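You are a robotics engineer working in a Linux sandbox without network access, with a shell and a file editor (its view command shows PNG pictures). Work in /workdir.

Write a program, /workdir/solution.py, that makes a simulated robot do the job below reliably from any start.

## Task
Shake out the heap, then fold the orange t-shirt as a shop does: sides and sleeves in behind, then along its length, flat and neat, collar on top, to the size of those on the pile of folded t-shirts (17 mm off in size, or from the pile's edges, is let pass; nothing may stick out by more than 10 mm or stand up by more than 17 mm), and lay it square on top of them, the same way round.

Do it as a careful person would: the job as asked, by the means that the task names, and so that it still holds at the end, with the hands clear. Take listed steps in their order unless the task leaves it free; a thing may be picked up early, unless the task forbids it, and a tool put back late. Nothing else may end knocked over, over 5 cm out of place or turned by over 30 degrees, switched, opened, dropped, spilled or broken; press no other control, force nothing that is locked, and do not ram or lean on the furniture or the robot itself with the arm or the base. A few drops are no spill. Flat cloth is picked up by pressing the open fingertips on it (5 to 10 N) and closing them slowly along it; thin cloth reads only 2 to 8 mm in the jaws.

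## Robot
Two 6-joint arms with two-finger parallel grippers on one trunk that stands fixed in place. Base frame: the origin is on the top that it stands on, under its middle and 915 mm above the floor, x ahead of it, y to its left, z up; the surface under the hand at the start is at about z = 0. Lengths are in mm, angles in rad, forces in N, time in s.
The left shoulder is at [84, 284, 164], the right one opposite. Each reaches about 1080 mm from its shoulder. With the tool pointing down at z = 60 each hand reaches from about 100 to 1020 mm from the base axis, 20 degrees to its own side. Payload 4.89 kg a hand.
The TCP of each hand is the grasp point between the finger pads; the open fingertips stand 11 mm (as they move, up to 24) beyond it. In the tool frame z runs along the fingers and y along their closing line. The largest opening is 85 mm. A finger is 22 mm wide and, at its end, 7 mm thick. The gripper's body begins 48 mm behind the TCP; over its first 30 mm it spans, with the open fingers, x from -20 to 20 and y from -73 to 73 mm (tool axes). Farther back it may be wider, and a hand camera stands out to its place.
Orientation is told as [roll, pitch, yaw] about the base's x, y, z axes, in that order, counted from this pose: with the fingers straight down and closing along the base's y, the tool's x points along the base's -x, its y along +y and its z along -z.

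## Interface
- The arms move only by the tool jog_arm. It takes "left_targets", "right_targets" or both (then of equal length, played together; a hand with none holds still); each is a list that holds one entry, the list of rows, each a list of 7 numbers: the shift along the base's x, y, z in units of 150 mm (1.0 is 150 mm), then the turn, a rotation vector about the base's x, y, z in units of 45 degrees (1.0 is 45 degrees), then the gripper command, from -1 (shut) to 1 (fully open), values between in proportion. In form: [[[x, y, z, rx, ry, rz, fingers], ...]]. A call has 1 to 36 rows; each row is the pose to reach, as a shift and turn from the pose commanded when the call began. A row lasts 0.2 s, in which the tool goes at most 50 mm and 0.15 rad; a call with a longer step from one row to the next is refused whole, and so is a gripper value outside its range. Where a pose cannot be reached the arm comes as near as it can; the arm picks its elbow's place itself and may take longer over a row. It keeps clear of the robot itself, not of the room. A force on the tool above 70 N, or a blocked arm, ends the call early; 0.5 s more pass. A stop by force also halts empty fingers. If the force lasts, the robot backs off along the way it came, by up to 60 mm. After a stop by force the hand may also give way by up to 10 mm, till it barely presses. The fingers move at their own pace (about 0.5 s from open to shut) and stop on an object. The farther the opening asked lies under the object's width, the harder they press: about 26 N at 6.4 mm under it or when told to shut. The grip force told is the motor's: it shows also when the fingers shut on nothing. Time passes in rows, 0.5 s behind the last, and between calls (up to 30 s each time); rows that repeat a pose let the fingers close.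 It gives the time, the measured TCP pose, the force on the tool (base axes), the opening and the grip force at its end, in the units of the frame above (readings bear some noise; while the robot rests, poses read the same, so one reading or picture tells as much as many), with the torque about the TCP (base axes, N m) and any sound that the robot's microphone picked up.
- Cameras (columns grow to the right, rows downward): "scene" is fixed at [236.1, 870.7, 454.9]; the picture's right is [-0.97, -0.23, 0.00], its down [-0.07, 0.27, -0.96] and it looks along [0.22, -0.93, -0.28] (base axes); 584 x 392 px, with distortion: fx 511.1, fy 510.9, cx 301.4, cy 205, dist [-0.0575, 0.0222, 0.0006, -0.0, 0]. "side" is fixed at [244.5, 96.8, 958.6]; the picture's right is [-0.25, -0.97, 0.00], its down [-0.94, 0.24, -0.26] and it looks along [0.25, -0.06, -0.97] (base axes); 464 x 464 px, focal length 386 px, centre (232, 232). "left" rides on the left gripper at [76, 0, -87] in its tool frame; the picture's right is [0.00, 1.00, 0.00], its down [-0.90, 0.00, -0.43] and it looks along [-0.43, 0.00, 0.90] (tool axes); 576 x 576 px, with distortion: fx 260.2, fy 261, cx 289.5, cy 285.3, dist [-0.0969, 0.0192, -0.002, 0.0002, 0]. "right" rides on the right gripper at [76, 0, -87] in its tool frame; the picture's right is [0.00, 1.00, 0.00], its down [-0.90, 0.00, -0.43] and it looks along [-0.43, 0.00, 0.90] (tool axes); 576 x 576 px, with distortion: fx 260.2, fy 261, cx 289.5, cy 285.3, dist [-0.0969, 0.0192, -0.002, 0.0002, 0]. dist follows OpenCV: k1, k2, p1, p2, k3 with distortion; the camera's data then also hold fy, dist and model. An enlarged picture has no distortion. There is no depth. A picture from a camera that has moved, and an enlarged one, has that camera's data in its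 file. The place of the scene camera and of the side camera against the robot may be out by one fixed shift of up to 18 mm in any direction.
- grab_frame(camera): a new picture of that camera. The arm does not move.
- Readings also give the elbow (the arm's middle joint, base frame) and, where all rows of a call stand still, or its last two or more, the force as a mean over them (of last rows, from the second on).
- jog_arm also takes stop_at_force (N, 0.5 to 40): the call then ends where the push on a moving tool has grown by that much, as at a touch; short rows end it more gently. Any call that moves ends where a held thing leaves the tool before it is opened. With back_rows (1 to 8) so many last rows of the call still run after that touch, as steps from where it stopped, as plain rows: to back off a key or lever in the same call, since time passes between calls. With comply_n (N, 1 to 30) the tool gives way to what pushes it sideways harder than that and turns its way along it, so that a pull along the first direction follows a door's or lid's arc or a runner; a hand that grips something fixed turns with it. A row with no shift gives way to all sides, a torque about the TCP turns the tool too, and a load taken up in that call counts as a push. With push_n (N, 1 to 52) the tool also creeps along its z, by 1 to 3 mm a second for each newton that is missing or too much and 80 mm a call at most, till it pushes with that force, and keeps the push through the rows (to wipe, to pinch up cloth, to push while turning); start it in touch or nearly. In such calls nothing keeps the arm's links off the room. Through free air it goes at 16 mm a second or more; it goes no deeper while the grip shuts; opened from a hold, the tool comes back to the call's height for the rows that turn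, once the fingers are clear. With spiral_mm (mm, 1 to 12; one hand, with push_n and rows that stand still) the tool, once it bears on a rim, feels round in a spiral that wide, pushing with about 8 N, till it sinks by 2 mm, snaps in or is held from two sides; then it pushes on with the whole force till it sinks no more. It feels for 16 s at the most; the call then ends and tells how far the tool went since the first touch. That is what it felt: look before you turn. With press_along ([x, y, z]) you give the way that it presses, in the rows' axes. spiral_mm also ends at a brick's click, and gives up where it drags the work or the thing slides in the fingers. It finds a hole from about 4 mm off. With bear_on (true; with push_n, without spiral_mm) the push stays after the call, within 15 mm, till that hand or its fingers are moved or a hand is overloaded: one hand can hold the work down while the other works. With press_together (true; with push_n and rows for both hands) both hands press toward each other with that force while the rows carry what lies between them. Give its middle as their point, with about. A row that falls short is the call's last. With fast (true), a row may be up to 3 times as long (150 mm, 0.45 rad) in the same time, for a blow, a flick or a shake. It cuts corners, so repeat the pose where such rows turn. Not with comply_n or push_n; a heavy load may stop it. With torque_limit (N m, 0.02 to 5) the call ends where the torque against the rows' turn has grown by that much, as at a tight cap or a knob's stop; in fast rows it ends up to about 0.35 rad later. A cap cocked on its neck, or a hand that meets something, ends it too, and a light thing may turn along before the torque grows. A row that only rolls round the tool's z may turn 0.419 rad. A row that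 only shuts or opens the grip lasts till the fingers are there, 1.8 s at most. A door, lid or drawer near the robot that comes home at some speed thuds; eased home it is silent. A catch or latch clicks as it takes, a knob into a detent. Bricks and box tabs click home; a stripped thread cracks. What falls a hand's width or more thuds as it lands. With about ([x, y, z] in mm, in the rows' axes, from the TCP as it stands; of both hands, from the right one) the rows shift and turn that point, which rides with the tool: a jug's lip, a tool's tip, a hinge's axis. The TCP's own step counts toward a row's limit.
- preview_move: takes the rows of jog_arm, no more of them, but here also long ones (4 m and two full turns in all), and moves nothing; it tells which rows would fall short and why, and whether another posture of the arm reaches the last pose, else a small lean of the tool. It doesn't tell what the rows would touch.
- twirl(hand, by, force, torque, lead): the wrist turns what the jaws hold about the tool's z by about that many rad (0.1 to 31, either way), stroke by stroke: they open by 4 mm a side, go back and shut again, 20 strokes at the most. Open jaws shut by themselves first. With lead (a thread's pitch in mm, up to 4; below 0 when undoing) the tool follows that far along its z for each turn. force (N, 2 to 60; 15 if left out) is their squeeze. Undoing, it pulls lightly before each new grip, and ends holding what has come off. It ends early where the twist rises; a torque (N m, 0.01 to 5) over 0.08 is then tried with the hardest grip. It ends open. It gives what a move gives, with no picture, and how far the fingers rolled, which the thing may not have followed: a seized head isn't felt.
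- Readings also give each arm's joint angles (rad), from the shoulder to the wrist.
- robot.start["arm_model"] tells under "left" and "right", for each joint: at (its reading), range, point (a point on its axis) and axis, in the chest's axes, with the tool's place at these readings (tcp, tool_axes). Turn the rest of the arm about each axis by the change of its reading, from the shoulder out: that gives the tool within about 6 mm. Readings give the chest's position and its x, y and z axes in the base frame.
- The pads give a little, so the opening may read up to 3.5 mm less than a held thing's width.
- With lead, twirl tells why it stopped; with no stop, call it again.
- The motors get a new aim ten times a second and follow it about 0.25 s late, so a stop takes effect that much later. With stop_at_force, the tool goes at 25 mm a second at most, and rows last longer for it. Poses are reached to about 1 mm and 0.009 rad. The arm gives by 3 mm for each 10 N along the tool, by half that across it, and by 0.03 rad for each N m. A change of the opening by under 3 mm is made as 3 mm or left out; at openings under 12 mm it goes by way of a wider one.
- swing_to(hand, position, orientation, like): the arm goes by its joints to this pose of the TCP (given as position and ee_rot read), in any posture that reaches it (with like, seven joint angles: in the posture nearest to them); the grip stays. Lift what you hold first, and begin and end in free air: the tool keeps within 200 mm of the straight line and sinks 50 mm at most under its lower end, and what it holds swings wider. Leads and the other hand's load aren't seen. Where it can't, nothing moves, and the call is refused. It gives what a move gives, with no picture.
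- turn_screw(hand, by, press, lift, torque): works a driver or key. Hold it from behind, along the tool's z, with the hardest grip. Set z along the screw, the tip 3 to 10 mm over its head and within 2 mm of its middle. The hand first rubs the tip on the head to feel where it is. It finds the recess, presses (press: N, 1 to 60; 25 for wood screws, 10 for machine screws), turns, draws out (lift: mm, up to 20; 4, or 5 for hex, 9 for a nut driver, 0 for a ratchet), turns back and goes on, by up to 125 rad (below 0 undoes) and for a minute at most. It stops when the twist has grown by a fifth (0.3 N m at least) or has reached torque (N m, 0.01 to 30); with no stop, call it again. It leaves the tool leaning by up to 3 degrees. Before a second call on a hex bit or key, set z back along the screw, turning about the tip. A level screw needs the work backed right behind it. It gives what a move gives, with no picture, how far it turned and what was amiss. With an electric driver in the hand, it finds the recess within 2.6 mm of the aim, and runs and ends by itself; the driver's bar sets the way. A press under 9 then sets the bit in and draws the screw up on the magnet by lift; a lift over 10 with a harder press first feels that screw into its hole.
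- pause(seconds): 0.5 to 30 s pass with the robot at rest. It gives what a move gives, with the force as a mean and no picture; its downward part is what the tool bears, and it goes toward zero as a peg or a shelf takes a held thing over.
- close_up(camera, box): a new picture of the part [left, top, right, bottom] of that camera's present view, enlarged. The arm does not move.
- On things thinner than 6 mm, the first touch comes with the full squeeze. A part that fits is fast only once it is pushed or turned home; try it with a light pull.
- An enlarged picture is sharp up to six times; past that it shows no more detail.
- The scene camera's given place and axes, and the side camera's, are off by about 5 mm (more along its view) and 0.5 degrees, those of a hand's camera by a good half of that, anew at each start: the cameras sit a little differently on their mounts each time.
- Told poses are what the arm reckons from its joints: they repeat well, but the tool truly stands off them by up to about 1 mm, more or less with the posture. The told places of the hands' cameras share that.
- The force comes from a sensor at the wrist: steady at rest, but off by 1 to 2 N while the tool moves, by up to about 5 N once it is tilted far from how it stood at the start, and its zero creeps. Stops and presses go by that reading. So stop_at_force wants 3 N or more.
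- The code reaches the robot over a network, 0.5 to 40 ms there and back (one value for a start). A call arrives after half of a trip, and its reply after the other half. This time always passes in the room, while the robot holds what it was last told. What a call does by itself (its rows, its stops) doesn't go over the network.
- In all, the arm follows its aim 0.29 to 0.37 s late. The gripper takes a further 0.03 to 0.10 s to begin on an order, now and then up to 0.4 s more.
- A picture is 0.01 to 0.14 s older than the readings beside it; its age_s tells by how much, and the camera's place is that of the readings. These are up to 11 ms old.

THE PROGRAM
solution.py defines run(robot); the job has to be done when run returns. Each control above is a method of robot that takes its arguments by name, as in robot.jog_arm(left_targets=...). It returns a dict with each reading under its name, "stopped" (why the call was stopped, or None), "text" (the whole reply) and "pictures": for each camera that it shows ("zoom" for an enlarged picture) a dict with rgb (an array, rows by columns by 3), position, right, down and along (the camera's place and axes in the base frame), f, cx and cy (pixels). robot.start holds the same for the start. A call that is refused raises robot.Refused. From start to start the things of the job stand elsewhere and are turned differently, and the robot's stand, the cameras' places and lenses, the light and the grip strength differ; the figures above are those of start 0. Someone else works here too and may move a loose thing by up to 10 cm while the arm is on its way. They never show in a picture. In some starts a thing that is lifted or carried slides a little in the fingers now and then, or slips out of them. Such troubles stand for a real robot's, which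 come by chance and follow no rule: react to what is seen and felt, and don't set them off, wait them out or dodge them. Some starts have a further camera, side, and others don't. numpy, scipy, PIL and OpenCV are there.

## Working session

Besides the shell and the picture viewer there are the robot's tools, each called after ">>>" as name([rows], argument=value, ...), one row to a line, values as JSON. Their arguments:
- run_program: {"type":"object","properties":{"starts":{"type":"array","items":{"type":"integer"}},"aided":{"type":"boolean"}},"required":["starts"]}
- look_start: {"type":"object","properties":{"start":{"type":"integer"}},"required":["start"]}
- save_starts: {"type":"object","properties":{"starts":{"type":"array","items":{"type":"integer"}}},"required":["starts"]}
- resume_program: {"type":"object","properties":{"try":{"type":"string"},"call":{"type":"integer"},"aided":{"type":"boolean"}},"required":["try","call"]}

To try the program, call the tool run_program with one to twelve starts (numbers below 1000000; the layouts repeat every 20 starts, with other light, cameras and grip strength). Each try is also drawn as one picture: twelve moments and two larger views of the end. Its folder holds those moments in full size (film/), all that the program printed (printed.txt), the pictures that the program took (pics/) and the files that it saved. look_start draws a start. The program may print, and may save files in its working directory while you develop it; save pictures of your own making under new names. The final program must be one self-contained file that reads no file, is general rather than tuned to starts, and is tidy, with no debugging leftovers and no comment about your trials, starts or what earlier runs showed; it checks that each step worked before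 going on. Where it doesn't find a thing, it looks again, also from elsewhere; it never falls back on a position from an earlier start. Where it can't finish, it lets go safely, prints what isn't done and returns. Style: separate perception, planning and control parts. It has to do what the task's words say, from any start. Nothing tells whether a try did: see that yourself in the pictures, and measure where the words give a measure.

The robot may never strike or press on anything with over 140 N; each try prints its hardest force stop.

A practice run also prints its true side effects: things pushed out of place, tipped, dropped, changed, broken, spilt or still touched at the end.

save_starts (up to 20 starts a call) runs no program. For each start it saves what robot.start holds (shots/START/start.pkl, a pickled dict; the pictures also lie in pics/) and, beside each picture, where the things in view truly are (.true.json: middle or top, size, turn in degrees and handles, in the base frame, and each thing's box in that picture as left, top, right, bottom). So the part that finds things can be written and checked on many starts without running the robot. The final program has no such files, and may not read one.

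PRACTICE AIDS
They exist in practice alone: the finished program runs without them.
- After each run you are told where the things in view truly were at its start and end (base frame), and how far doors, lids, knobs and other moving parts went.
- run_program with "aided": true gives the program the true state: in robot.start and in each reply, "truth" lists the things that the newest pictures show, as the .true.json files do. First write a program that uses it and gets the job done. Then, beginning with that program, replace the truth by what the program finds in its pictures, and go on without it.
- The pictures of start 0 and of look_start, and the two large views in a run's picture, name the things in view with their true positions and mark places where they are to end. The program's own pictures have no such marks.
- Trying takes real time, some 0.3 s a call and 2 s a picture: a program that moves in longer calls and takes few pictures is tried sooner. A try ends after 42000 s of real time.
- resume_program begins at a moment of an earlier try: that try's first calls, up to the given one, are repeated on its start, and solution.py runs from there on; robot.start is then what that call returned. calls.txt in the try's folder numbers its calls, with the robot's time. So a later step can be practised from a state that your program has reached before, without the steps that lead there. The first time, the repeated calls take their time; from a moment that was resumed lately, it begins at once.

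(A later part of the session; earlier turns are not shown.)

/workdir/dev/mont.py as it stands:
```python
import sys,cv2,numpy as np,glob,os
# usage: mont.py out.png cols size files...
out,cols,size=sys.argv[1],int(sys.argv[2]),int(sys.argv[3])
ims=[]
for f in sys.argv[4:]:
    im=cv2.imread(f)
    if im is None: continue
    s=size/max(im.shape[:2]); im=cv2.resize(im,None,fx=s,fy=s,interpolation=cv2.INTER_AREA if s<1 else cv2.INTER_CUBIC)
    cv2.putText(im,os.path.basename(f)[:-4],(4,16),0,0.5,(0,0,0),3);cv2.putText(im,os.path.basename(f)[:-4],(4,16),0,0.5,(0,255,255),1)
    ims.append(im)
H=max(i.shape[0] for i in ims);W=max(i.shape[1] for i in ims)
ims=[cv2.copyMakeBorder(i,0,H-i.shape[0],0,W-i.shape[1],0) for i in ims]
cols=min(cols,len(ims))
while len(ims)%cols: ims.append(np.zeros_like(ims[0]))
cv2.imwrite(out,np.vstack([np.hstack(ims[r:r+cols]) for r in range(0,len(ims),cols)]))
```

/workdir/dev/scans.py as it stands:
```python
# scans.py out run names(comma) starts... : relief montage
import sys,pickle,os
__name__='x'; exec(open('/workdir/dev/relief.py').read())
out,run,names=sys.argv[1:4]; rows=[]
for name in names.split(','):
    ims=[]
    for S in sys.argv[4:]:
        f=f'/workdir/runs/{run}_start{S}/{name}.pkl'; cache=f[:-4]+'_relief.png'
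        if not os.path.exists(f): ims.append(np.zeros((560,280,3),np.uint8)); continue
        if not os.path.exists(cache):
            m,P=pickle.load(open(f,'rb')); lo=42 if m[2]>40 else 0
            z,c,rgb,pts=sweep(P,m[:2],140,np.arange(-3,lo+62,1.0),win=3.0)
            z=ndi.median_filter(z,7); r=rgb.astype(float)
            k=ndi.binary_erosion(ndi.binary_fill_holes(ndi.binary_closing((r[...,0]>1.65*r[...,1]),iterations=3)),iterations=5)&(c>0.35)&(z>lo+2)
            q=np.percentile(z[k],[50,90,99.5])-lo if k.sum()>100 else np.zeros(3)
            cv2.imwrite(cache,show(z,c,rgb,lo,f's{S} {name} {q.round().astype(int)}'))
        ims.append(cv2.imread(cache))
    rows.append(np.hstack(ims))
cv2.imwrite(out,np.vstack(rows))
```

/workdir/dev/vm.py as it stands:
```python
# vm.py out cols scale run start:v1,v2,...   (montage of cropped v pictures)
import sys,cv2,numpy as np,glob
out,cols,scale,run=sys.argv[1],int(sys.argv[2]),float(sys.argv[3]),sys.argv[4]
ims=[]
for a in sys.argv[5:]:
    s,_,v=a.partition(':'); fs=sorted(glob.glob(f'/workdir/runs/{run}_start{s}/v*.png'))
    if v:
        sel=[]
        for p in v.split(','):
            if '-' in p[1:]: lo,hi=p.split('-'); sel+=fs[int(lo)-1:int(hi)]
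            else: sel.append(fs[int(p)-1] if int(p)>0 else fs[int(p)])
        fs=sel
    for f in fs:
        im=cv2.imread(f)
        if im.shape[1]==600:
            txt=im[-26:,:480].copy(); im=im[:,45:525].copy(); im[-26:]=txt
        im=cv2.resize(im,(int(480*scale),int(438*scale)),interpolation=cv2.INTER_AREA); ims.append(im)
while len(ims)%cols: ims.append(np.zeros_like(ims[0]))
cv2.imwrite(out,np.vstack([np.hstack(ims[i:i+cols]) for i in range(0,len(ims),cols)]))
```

View /workdir/runs/015_start9/film.png

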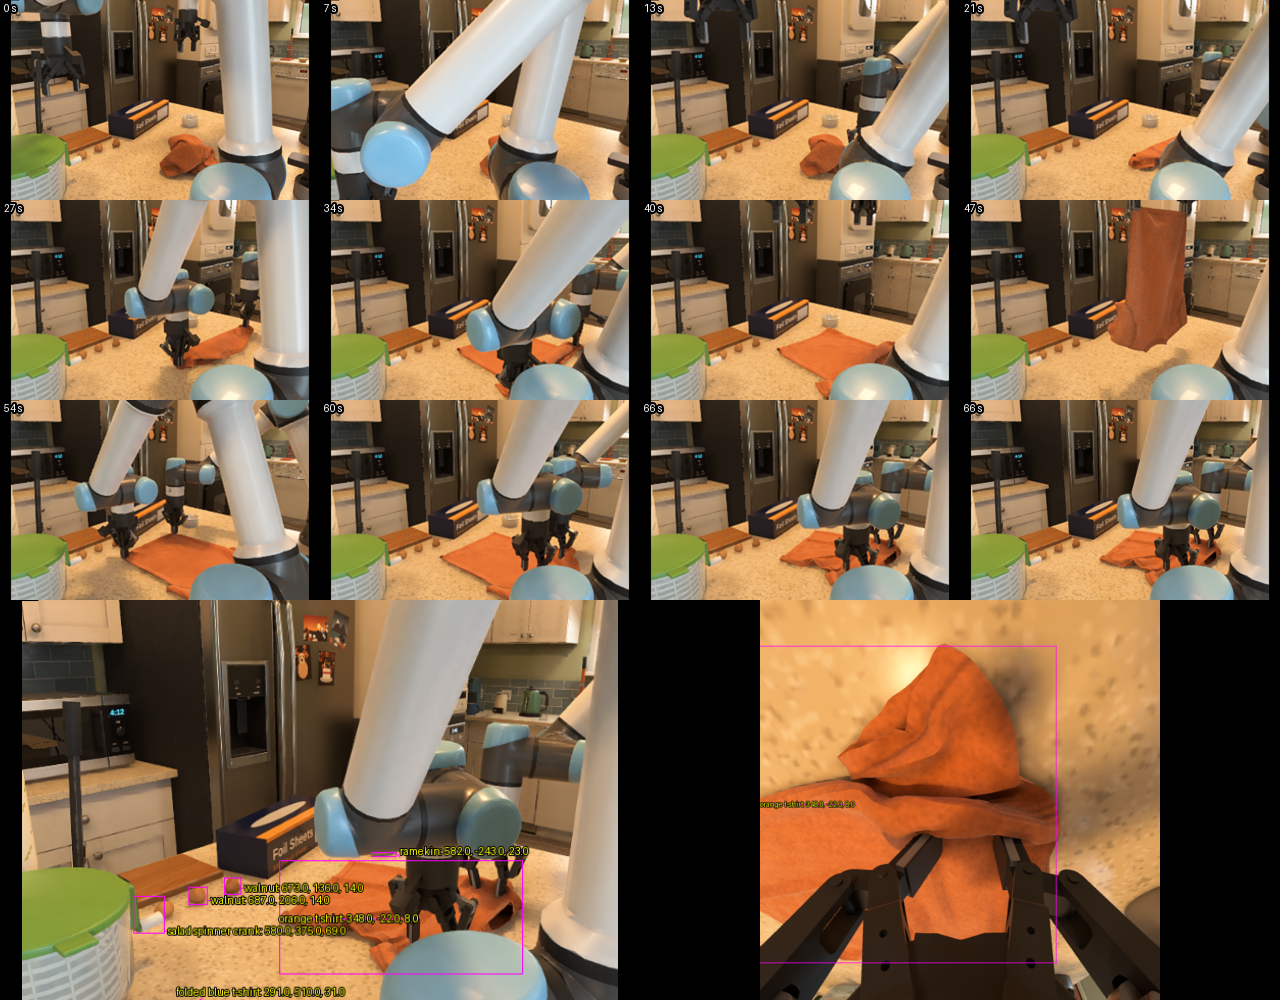

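```bash
cd /workdir; for s in 0 2 5 10; do echo == $s; awk '/v[0-9]+ packet/{f=1} f' runs/015_start$s/log.txt | grep -v stroke | cut -c1-210 | head -24; done; python3 dev/scans.py /tmp/m.png 015 strip,packet,laid 0 2 5 10
```

```text
== 0
  v7 s0 v7 packet 188 x 222
    truth [[164, 110, 7], [160, 9, 10], [269, 39, 23], [241, 115, 11]] neck [159.0, 55.0, 2.0] open 0.26 top 39.0 hull [[364, -23, 8], [362, 151, 7], [170, 155, 9], [160, -14, 6]]
    scan packet
    truth [[164, 110, 7], [160, 9, 10], [269, 39, 23], [241, 115, 11]] neck [159.0, 55.0, 2.0] open 0.26 top 39.0 hull [[364, -23, 8], [362, 151, 7], [170, 155, 9], [160, -14, 6]]
pile [294. 517.] 5.8 182 230 32.0 [([299.0, 515.0, 31.0], 5.0, 0), ([304.0, 513.0, 10.0], 4.0, 0)]
    !! 79 preview None  every row is in reach
    leans [[-28, -3, -19, 21], [-46, -5, -42, 13], [-17, -2, -13, 10], [0, 0, -1, 11]] hang 172
    room 26 {'left': -90, 'right': 90}
[p1] t=110.8 real=1312 L [167, 140, 25] F[-1.2, 2.1, 9.4] w50.0 R [165, -12, 25] F[-0.8, 0.4, 7.2] w49.2
[p.5] t=112.0 real=1337 L [177, 139, 27] F[-2.0, 0.1, 6.3] w24.4 R [175, -12, 28] F[-2.5, 0.1, 6.3] w24.8
[hold] t=114.0 real=1401 L [188, 140, 31] F[-0.9, 0.8, 2.5] w3.6 R [186, -13, 31] F[-1.3, 0.4, 4.3] w6.4
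[hold] t=117.1 real=1463 L [365, 140, 257] F[-0.1, -0.2, -0.2] w3.6 R [364, -12, 257] F[-0.3, 0.5, -0.4] w6.0
    truth [[353, 121, 239], [361, 4, 244], [393, 41, 124], [296, 65, 96]] neck [356.0, -2.0, 210.0] open 0.13 top 258.0 hull [[435, -18, 79], [365, 159, 233], [291, 71, 88], [334, -36, 132]]
[hold] t=121.8 real=1558 L [236, 587, 252] F[0.2, -1.7, 0.4] w3.6 R [245, 427, 254] F[-0.4, 0.8, 0.8] w6.0
[hold] t=125.5 real=1639 L [352, 599, 75] F[-0.6, -0.2, 1.0] w3.6 R [368, 443, 78] F[-1.3, -0.6, 7.5] w6.4
    truth [[342, 576, 55], [363, 460, 68], [279, 493, 73], [186, 486, 39]] neck [337.0, 452.0, 64.0] open 0.25 top 101.0 hull [[381, 436, 50], [350, 617, 51], [163, 494, 49], [170, 435, 55]]
    scan laid
    truth [[359, 580, 71], [406, 472, 56], [278, 492, 73], [187, 487, 37]] neck [335.0, 449.0, 66.0] open 0.27 top 101.0 hull [[409, 437, 52], [362, 616, 59], [163, 494, 46], [169, 435, 49]]
    !! 106 preview None  every row is in reach
    !! 109 preview None  every row is in reach
  v8 s0 v8 166 x 252 off 51 -9 5
    truth [[460, 613, 57], [467, 496, 54], [356, 513, 64], [231, 481, 25]] neck [443.0, 444.0, 39.0] open 0.28 top 99.0 hull [[479, 449, 61], [447, 638, 45], [223, 493, 30], [237, 435, 26]]
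    piles [([349.0, 533.0, 31.0], 7.0, 0), ([353.0, 534.0, 10.0], 6.0, 0)]
    scan smooth
== 2
  v9 s2 v9 packet 207 x 219
    truth [[163, 76, 16], [172, -37, 17], [255, 41, 13], [252, -20, 11]] neck [147.0, 31.0, 2.0] open 0.3 top 42.0 hull [[356, -70, 20], [352, 127, 23], [149, 118, 12], [155, -70, 13]]
    scan packet
    truth [[163, 76, 16], [172, -37, 17], [255, 41, 13], [252, -20, 11]] neck [147.0, 31.0, 2.0] open 0.3 top 42.0 hull [[356, -70, 20], [352, 127, 23], [149, 118, 12], [155, -70, 13]]
pile [275. 516.] -18.9 181 227 36.0 [([273.0, 518.0, 31.0], -19.0, 0), ([272.0, 514.0, 10.0], -21.0, 0)]
    !! 97 preview None  every row is in reach
    leans [[-22, 7, -23, 20], [-38, 13, -47, 22], [-16, 6, -25, 15], [9, -9, -11, 4]] hang 183
    room 16 {'left': -114, 'right': 118}
[p1] t=163.7 real=1641 L [154, 109, 25] F[0.6, 1.9, 7.4] w46.5 R [157, -67, 25] F[0.3, -1.3, 7.0] w45.8
[p.5] t=164.8 real=1660 L [161, 105, 28] F[-0.3, 0.9, 3.5] w22.8 R [165, -63, 27] F[-0.6, -1.6, 3.3] w22.8
[hold] t=167.6 real=1721 L [170, 102, 31] F[0.1, 0.6, 0.2] w4.9 R [175, -59, 31] F[-0.3, -0.8, 0.1] w2.4
[hold] t=170.7 real=1779 L [359, 106, 270] F[0.1, 0.2, -0.9] w4.5 R [363, -49, 270] F[0.4, -0.2, -0.4] w2.4
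    truth [[355, 73, 227], [352, -22, 246], [252, 41, 13], [248, -21, 11]] neck [144.0, 32.0, 2.0] open 0.31 top 268.0 hull [[365, -72, 248], [356, 132, 239], [161, 118, 6], [177, -71, 10]]
[hold] t=175.9 real=1874 L [254, 605, 264] F[-1.0, -1.1, -1.1] w3.8 R [200, 452, 263] F[1.6, 1.1, -0.4] w2.4
[hold] t=180.0 real=1942 L [371, 568, 76] F[-0.1, 1.6, 1.0] w3.8 R [328, 415, 77] F[0.0, 0.8, 2.6] w2.4
    truth [[346, 542, 50], [337, 446, 61], [249, 410, 38], [306, 382, 36]] neck [220.0, 323.0, 3.0] open 0.34 top 103.0 hull [[371, 593, 43], [268, 595, 49], [150, 372, 2], [325, 307, 9]]
    scan laid
    truth [[341, 538, 48], [334, 448, 73], [246, 411, 37], [304, 382, 31]] neck [216.0, 324.0, 2.0] open 0.35 top 100.0 hull [[403, 557, 49], [268, 596, 49], [147, 374, 2], [322, 308, 9]]
    !! 124 preview None  every row is in reach
    !! 127 preview None  every row is in reach
  v10 s2 v10 276 x 182 off 138 -28 5
    truth [[467, 520, 23], [435, 447, 86], [369, 378, 46], [434, 372, 25]] neck [354.0, 296.0, 2.0] open 0.33 top 92.0 hull [[489, 569, 3], [364, 566, 44], [277, 333, 4], [460, 296, 10]]
    piles [([351.0, 486.0, 31.0], 6.0, 0), ([355.0, 485.0, 10.0], 5.0, 0)]
    scan smooth
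== 5
  v8 s5 v8 packet 194 x 224
    truth [[173, 98, 9], [177, 6, 10], [242, 18, 15], [262, 120, 20]] neck [157.0, 48.0, 2.0] open 0.29 top 35.0 hull [[367, -44, 6], [368, 149, 14], [182, 151, 18], [165, -38, 8]]
    scan packet
    truth [[173, 98, 9], [177, 6, 10], [242, 18, 15], [262, 120, 20]] neck [157.0, 48.0, 2.0] open 0.29 top 35.0 hull [[367, -44, 6], [368, 149, 14], [182, 151, 18], [165, -38, 8]]
pile [300. 502.] -9.6 182 228 32.0 [([300.0, 500.0, 31.0], -10.0, 0), ([300.0, 489.0, 10.0], -11.0, 0)]
    !! 88 preview None  every row is in reach
    leans [[-28, 5, -21, 15], [-40, 7, -39, 12], [-17, 3, -22, 9], [15, -14, -5, 7]] hang 173
    room 26 {'left': -90, 'right': 90}
[p1] t=137.5 real=1467 L [183, 136, 25] F[-0.6, 2.1, 7.9] w49.6 R [171, -29, 25] F[0.3, -2.0, 7.0] w49.2
[p.5] t=138.7 real=1492 L [192, 136, 28] F[-0.9, -0.9, 4.6] w24.8 R [181, -29, 28] F[-0.9, 0.3, 5.0] w24.8
[hold] t=140.0 real=1536 L [204, 135, 32] F[-0.9, -0.8, 4.0] w6.5 R [192, -29, 33] F[-1.1, -0.2, 5.9] w6.5
[hold] t=143.2 real=1598 L [376, 136, 259] F[-0.3, -0.2, -0.8] w6.0 R [376, -29, 259] F[0.0, -0.1, -0.1] w6.0
    truth [[364, 106, 249], [371, 3, 249], [384, 19, 177], [391, 121, 173]] neck [360.0, 46.0, 238.0] open 0.09 top 262.0 hull [[427, -24, 65], [415, 157, 85], [376, 153, 255], [377, -48, 232]]
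[hold] t=147.8 real=1680 L [264, 593, 253] F[-1.9, 2.0, 1.0] w6.0 R [235, 426, 253] F[-1.1, 0.9, -0.2] w6.0
[hold] t=151.9 real=1773 L [373, 580, 75] F[-0.1, 0.7, 5.9] w5.5 R [352, 408, 77] F[0.0, -0.6, 5.3] w5.2
    truth [[362, 546, 67], [352, 443, 69], [309, 464, 51], [326, 576, 51]] neck [350.0, 488.0, 67.0] open 0.24 top 81.0 hull [[391, 585, 41], [241, 620, 60], [201, 432, 50], [369, 402, 45]]
    scan laid
    truth [[424, 529, 56], [383, 441, 67], [311, 463, 51], [328, 575, 51]] neck [387.0, 481.0, 66.0] open 0.28 top 87.0 hull [[439, 572, 42], [243, 621, 58], [201, 432, 50], [395, 402, 43]]
    !! 115 preview None  every row is in reach
    !! 118 preview None  every row is in reach
  v9 s5 v9 188 x 170 off 108 14 -2
    truth [[468, 506, 58], [478, 441, 14], [412, 448, 51], [429, 551, 72]] neck [469.0, 477.0, 37.0] open 0.2 top 105.0 hull [[467, 549, 33], [369, 610, 54], [312, 423, 56], [479, 400, 37]]
    piles [([340.0, 492.0, 31.0], -22.0, 0), ([338.0, 489.0, 10.0], -23.0, 0)]
    scan smooth
== 10
  v7 s10 v7 packet 187 x 219
    truth [[179, 105, 6], [165, 18, 5], [236, 76, 16], [232, 37, 6]] neck [168.0, 37.0, 2.0] open 0.26 top 38.0 hull [[368, -50, 15], [377, 125, 18], [180, 138, 4], [171, -50, 14]]
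    scan packet
    truth [[179, 105, 6], [165, 18, 5], [236, 76, 16], [232, 37, 6]] neck [168.0, 37.0, 2.0] open 0.26 top 38.0 hull [[368, -50, 15], [377, 125, 18], [180, 138, 4], [171, -50, 14]]
pile [303. 501.] 5.0 181 228 32.0 [([304.0, 499.0, 31.0], 4.0, 0), ([309.0, 497.0, 10.0], 3.0, 0)]
    !! 79 preview None  every row is in reach
    leans [[-29, -3, -7, 17], [-40, -4, -41, 14], [-23, -2, -19, 16], [0, 0, -1, 11]] hang 172
    room 27 {'left': -118, 'right': 114}
[p1] t=111.4 real=1264 L [187, 123, 24] F[-0.4, 1.2, 5.7] w54.7 R [173, -23, 24] F[0.3, -0.2, 7.2] w54.1
[p.5] t=112.5 real=1291 L [196, 117, 27] F[-1.5, 1.3, 3.4] w26.9 R [184, -18, 28] F[-1.9, 0.0, 8.7] w25.5
[hold] t=113.8 real=1330 L [207, 112, 31] F[-1.5, 1.1, 1.5] w5.4 R [195, -13, 31] F[-1.4, 0.3, 5.0] w5.4
[hold] t=117.8 real=1412 L [381, 104, 259] F[-0.4, -0.1, -0.1] w5.4 R [375, -17, 259] F[0.0, 0.6, -0.7] w5.4
    truth [[363, 78, 250], [363, 15, 256], [365, 69, 149], [371, 27, 165]] neck [355.0, -4.0, 219.0] open 0.16 top 266.0 hull [[474, -48, 106], [385, 129, 220], [281, 26, 121], [409, -62, 154]]
[hold] t=122.5 real=1513 L [249, 556, 255] F[-0.2, 0.1, 1.4] w5.4 R [249, 428, 256] F[-0.8, 0.8, -0.7] w5.4
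[hold] t=127.9 real=1639 L [365, 566, 77] F[0.5, -0.5, 1.5] w5.4 R [375, 442, 79] F[-0.6, 1.8, 4.9] w5.4
    truth [[374, 540, 74], [376, 477, 82], [308, 549, 54], [305, 510, 69]] neck [367.0, 462.0, 67.0] open 0.23 top 119.0 hull [[376, 415, 47], [355, 597, 44], [206, 559, 67], [244, 407, 60]]
    scan laid
    truth [[389, 537, 67], [419, 476, 59], [307, 550, 54], [301, 511, 72]] neck [364.0, 455.0, 73.0] open 0.27 top 114.0 hull [[423, 417, 50], [411, 575, 55], [197, 550, 69], [242, 406, 59]]
    !! 106 preview None  every row is in reach
    !! 109 preview None  every row is in reach
  v8 s10 v8 193 x 202 off 56 3 12
    truth [[424, 564, 63], [466, 515, 58], [339, 551, 52], [354, 525, 57]] neck [455.0, 488.0, 68.0] open 0.25 top 113.0 hull [[486, 458, 41], [425, 618, 48], [262, 551, 67], [333, 393, 52]]
    piles [([349.0, 501.0, 31.0], 22.0, 0), ([352.0, 496.0, 10.0], 20.0, 0)]
    scan smooth
```

View /tmp/m.png

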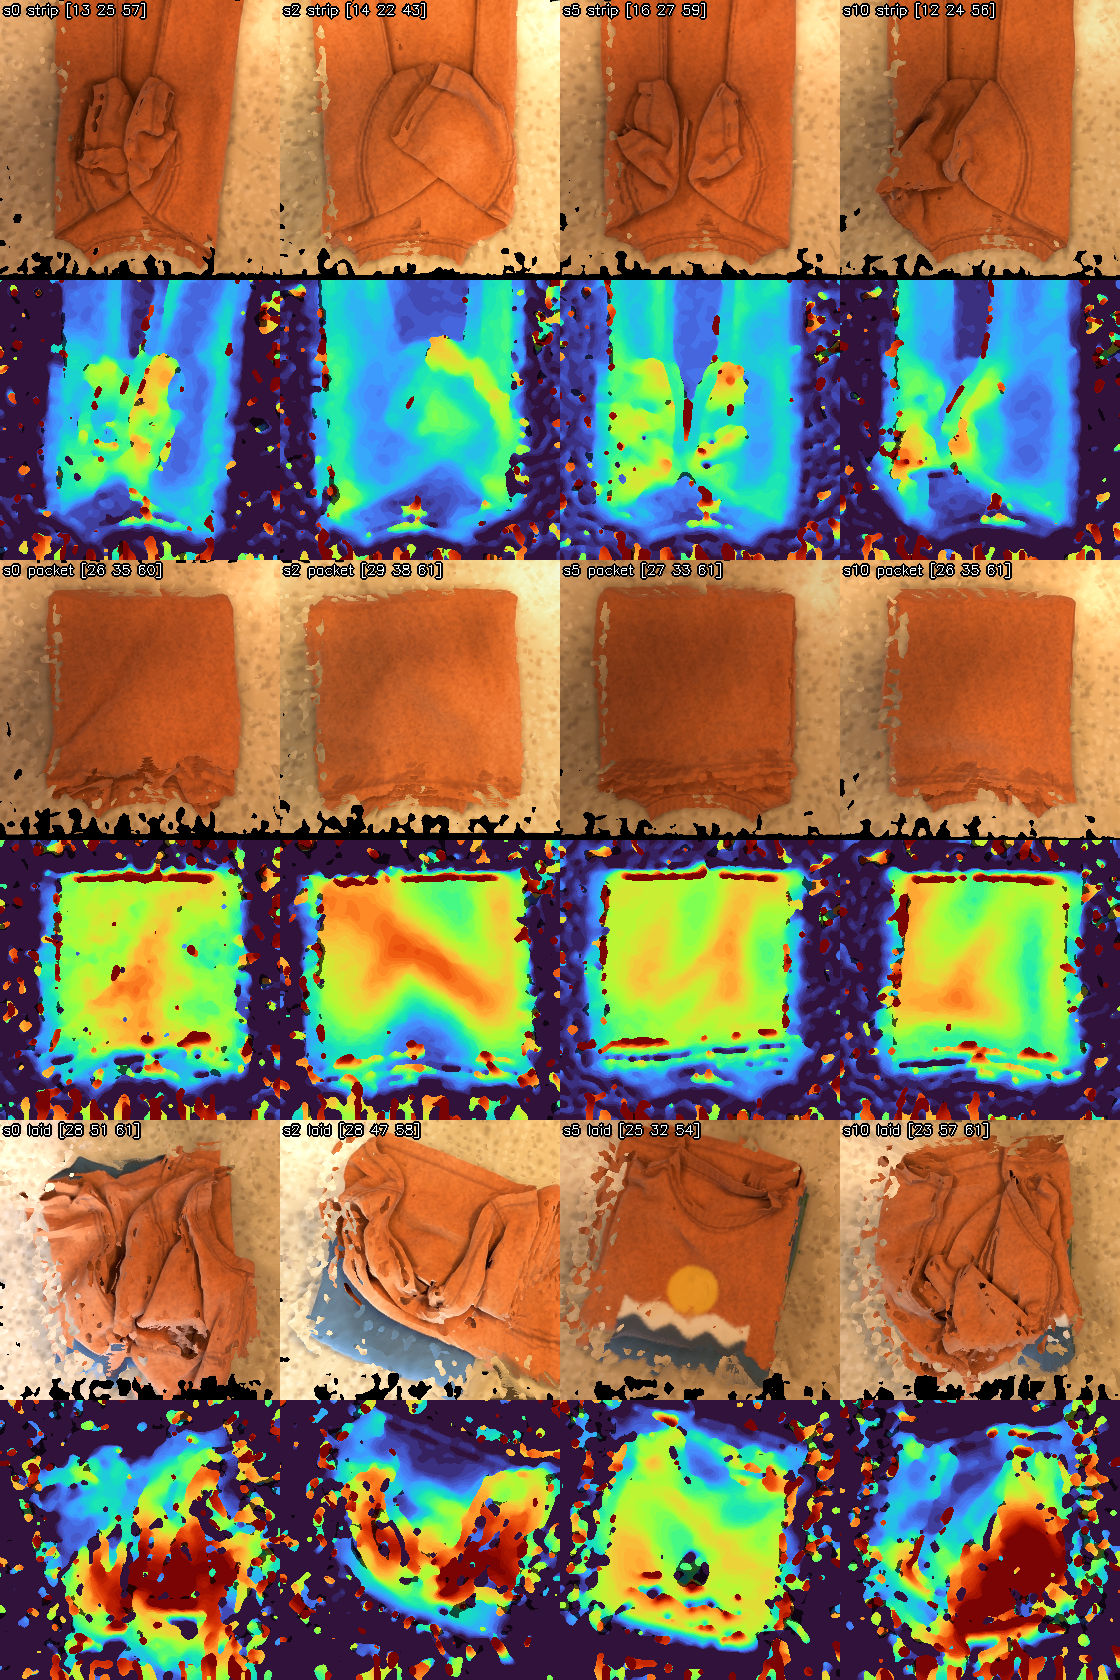

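```bash
cd /workdir && f=""; for s in 0 5 10 2; do for n in tips1_left tips2_left tips3_left carry1_left tips3_right carry1_right; do f="$f runs/015_start$s/$n.png"; done; done; python3 dev/mont.py /tmp/m.png 6 260 $f
```

```text
(no output)
```

View /tmp/m.png

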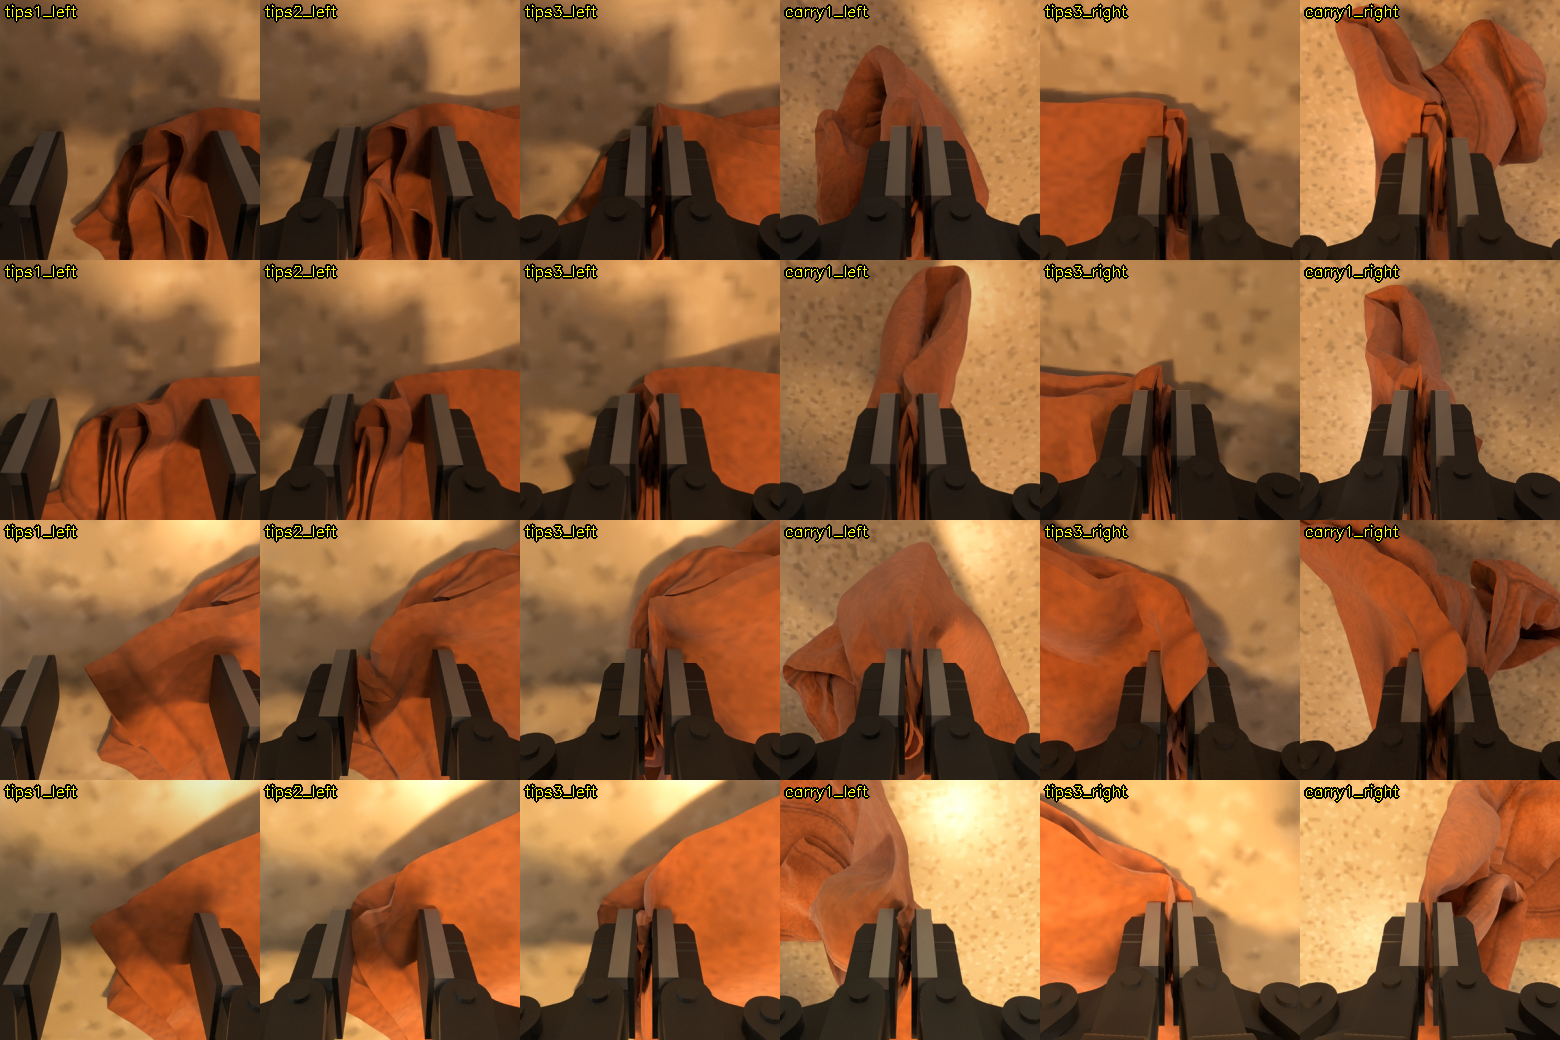

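```bash
cd /workdir && python3 dev/vm.py /tmp/m.png 5 0.55 015 6:3-11 4:3-11 7:3-7 2:3-4; grep -n -A3 -E "v1[01] " runs/015_start6/log.txt | cut -c1-200 | head -20; grep '!!' runs/015_start6/log.txt | grep -v 'every row' | cut -c1-260 | head -5
```

```text
65:  v10 s6 v10 m636 b153 s159 f0 h416 -40 [0 1]
66-    truth [[485, -123, 2], [206, -211, 3], [393, 23, 1], [426, 226, 9]] neck [235.0, 213.0, 2.0] open 0.64 top 27.0 hull [[436, 221, 8], [236, 244, 19], [203, -223, 16], [485, -123, 2]]
67-[hold] t=148.6 real=1927 L [212, -210, 28] F[-0.1, -2.1, 6.0] w0.0 R [471, -118, 26] F[0.9, -0.8, 3.8] w1.5
68-SETBACK the fingers do not hold the cloth
--
71:  v11 s6 v11 m606 b137 s160 f0 h416 -35 [0 1]
72-    truth [[485, -128, 2], [199, -203, 2], [394, 18, 1], [431, 220, 9]] neck [237.0, 210.0, 2.0] open 0.65 top 27.0 hull [[441, 214, 8], [240, 242, 19], [196, -218, 5], [485, -128, 2]]
73-[hold] t=158.2 real=1988 L [204, -206, 28] F[0.0, -2.0, 7.0] w0.0 R [468, -122, 26] F[0.9, -0.6, 2.1] w2.4
74-SETBACK the fingers do not hold the cloth
    !! 6 jog_arm 9.5 stopped in row 8 (left hand): the force on the tool changed by as much as was asked; the commanded pose now lies on the row's line, as far along as th
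    !! 95 preview None  left hand would fall short: row 4, 5, 6, 7, 8, 9, 10, 11, 12 (row 4: the arm would meet the other arm; short by 451.0 mm and 1.274 rad; another posture of the arm reaches
    !! 96 preview None  left hand would fall short: row 4, 5, 6, 7, 8, 9, 10, 11, 12 (row 4: the arm would meet the other arm; short by 456.0 mm and 2.251 rad; another posture of the arm reaches
    !! 97 preview None  left hand would fall short: row 4, 5, 6, 7, 8, 9, 10, 11 (row 4: the arm would meet the other arm; short by 61.0 mm and 0.105 rad; another posture of the arm reaches the 
    !! 98 preview None  left hand would fall short: row 4, 5, 6, 7, 8, 9, 10, 11 (row 4: the arm would meet the other arm; short by 61.0 mm and 0.122 rad; another posture of the arm reaches the 
```

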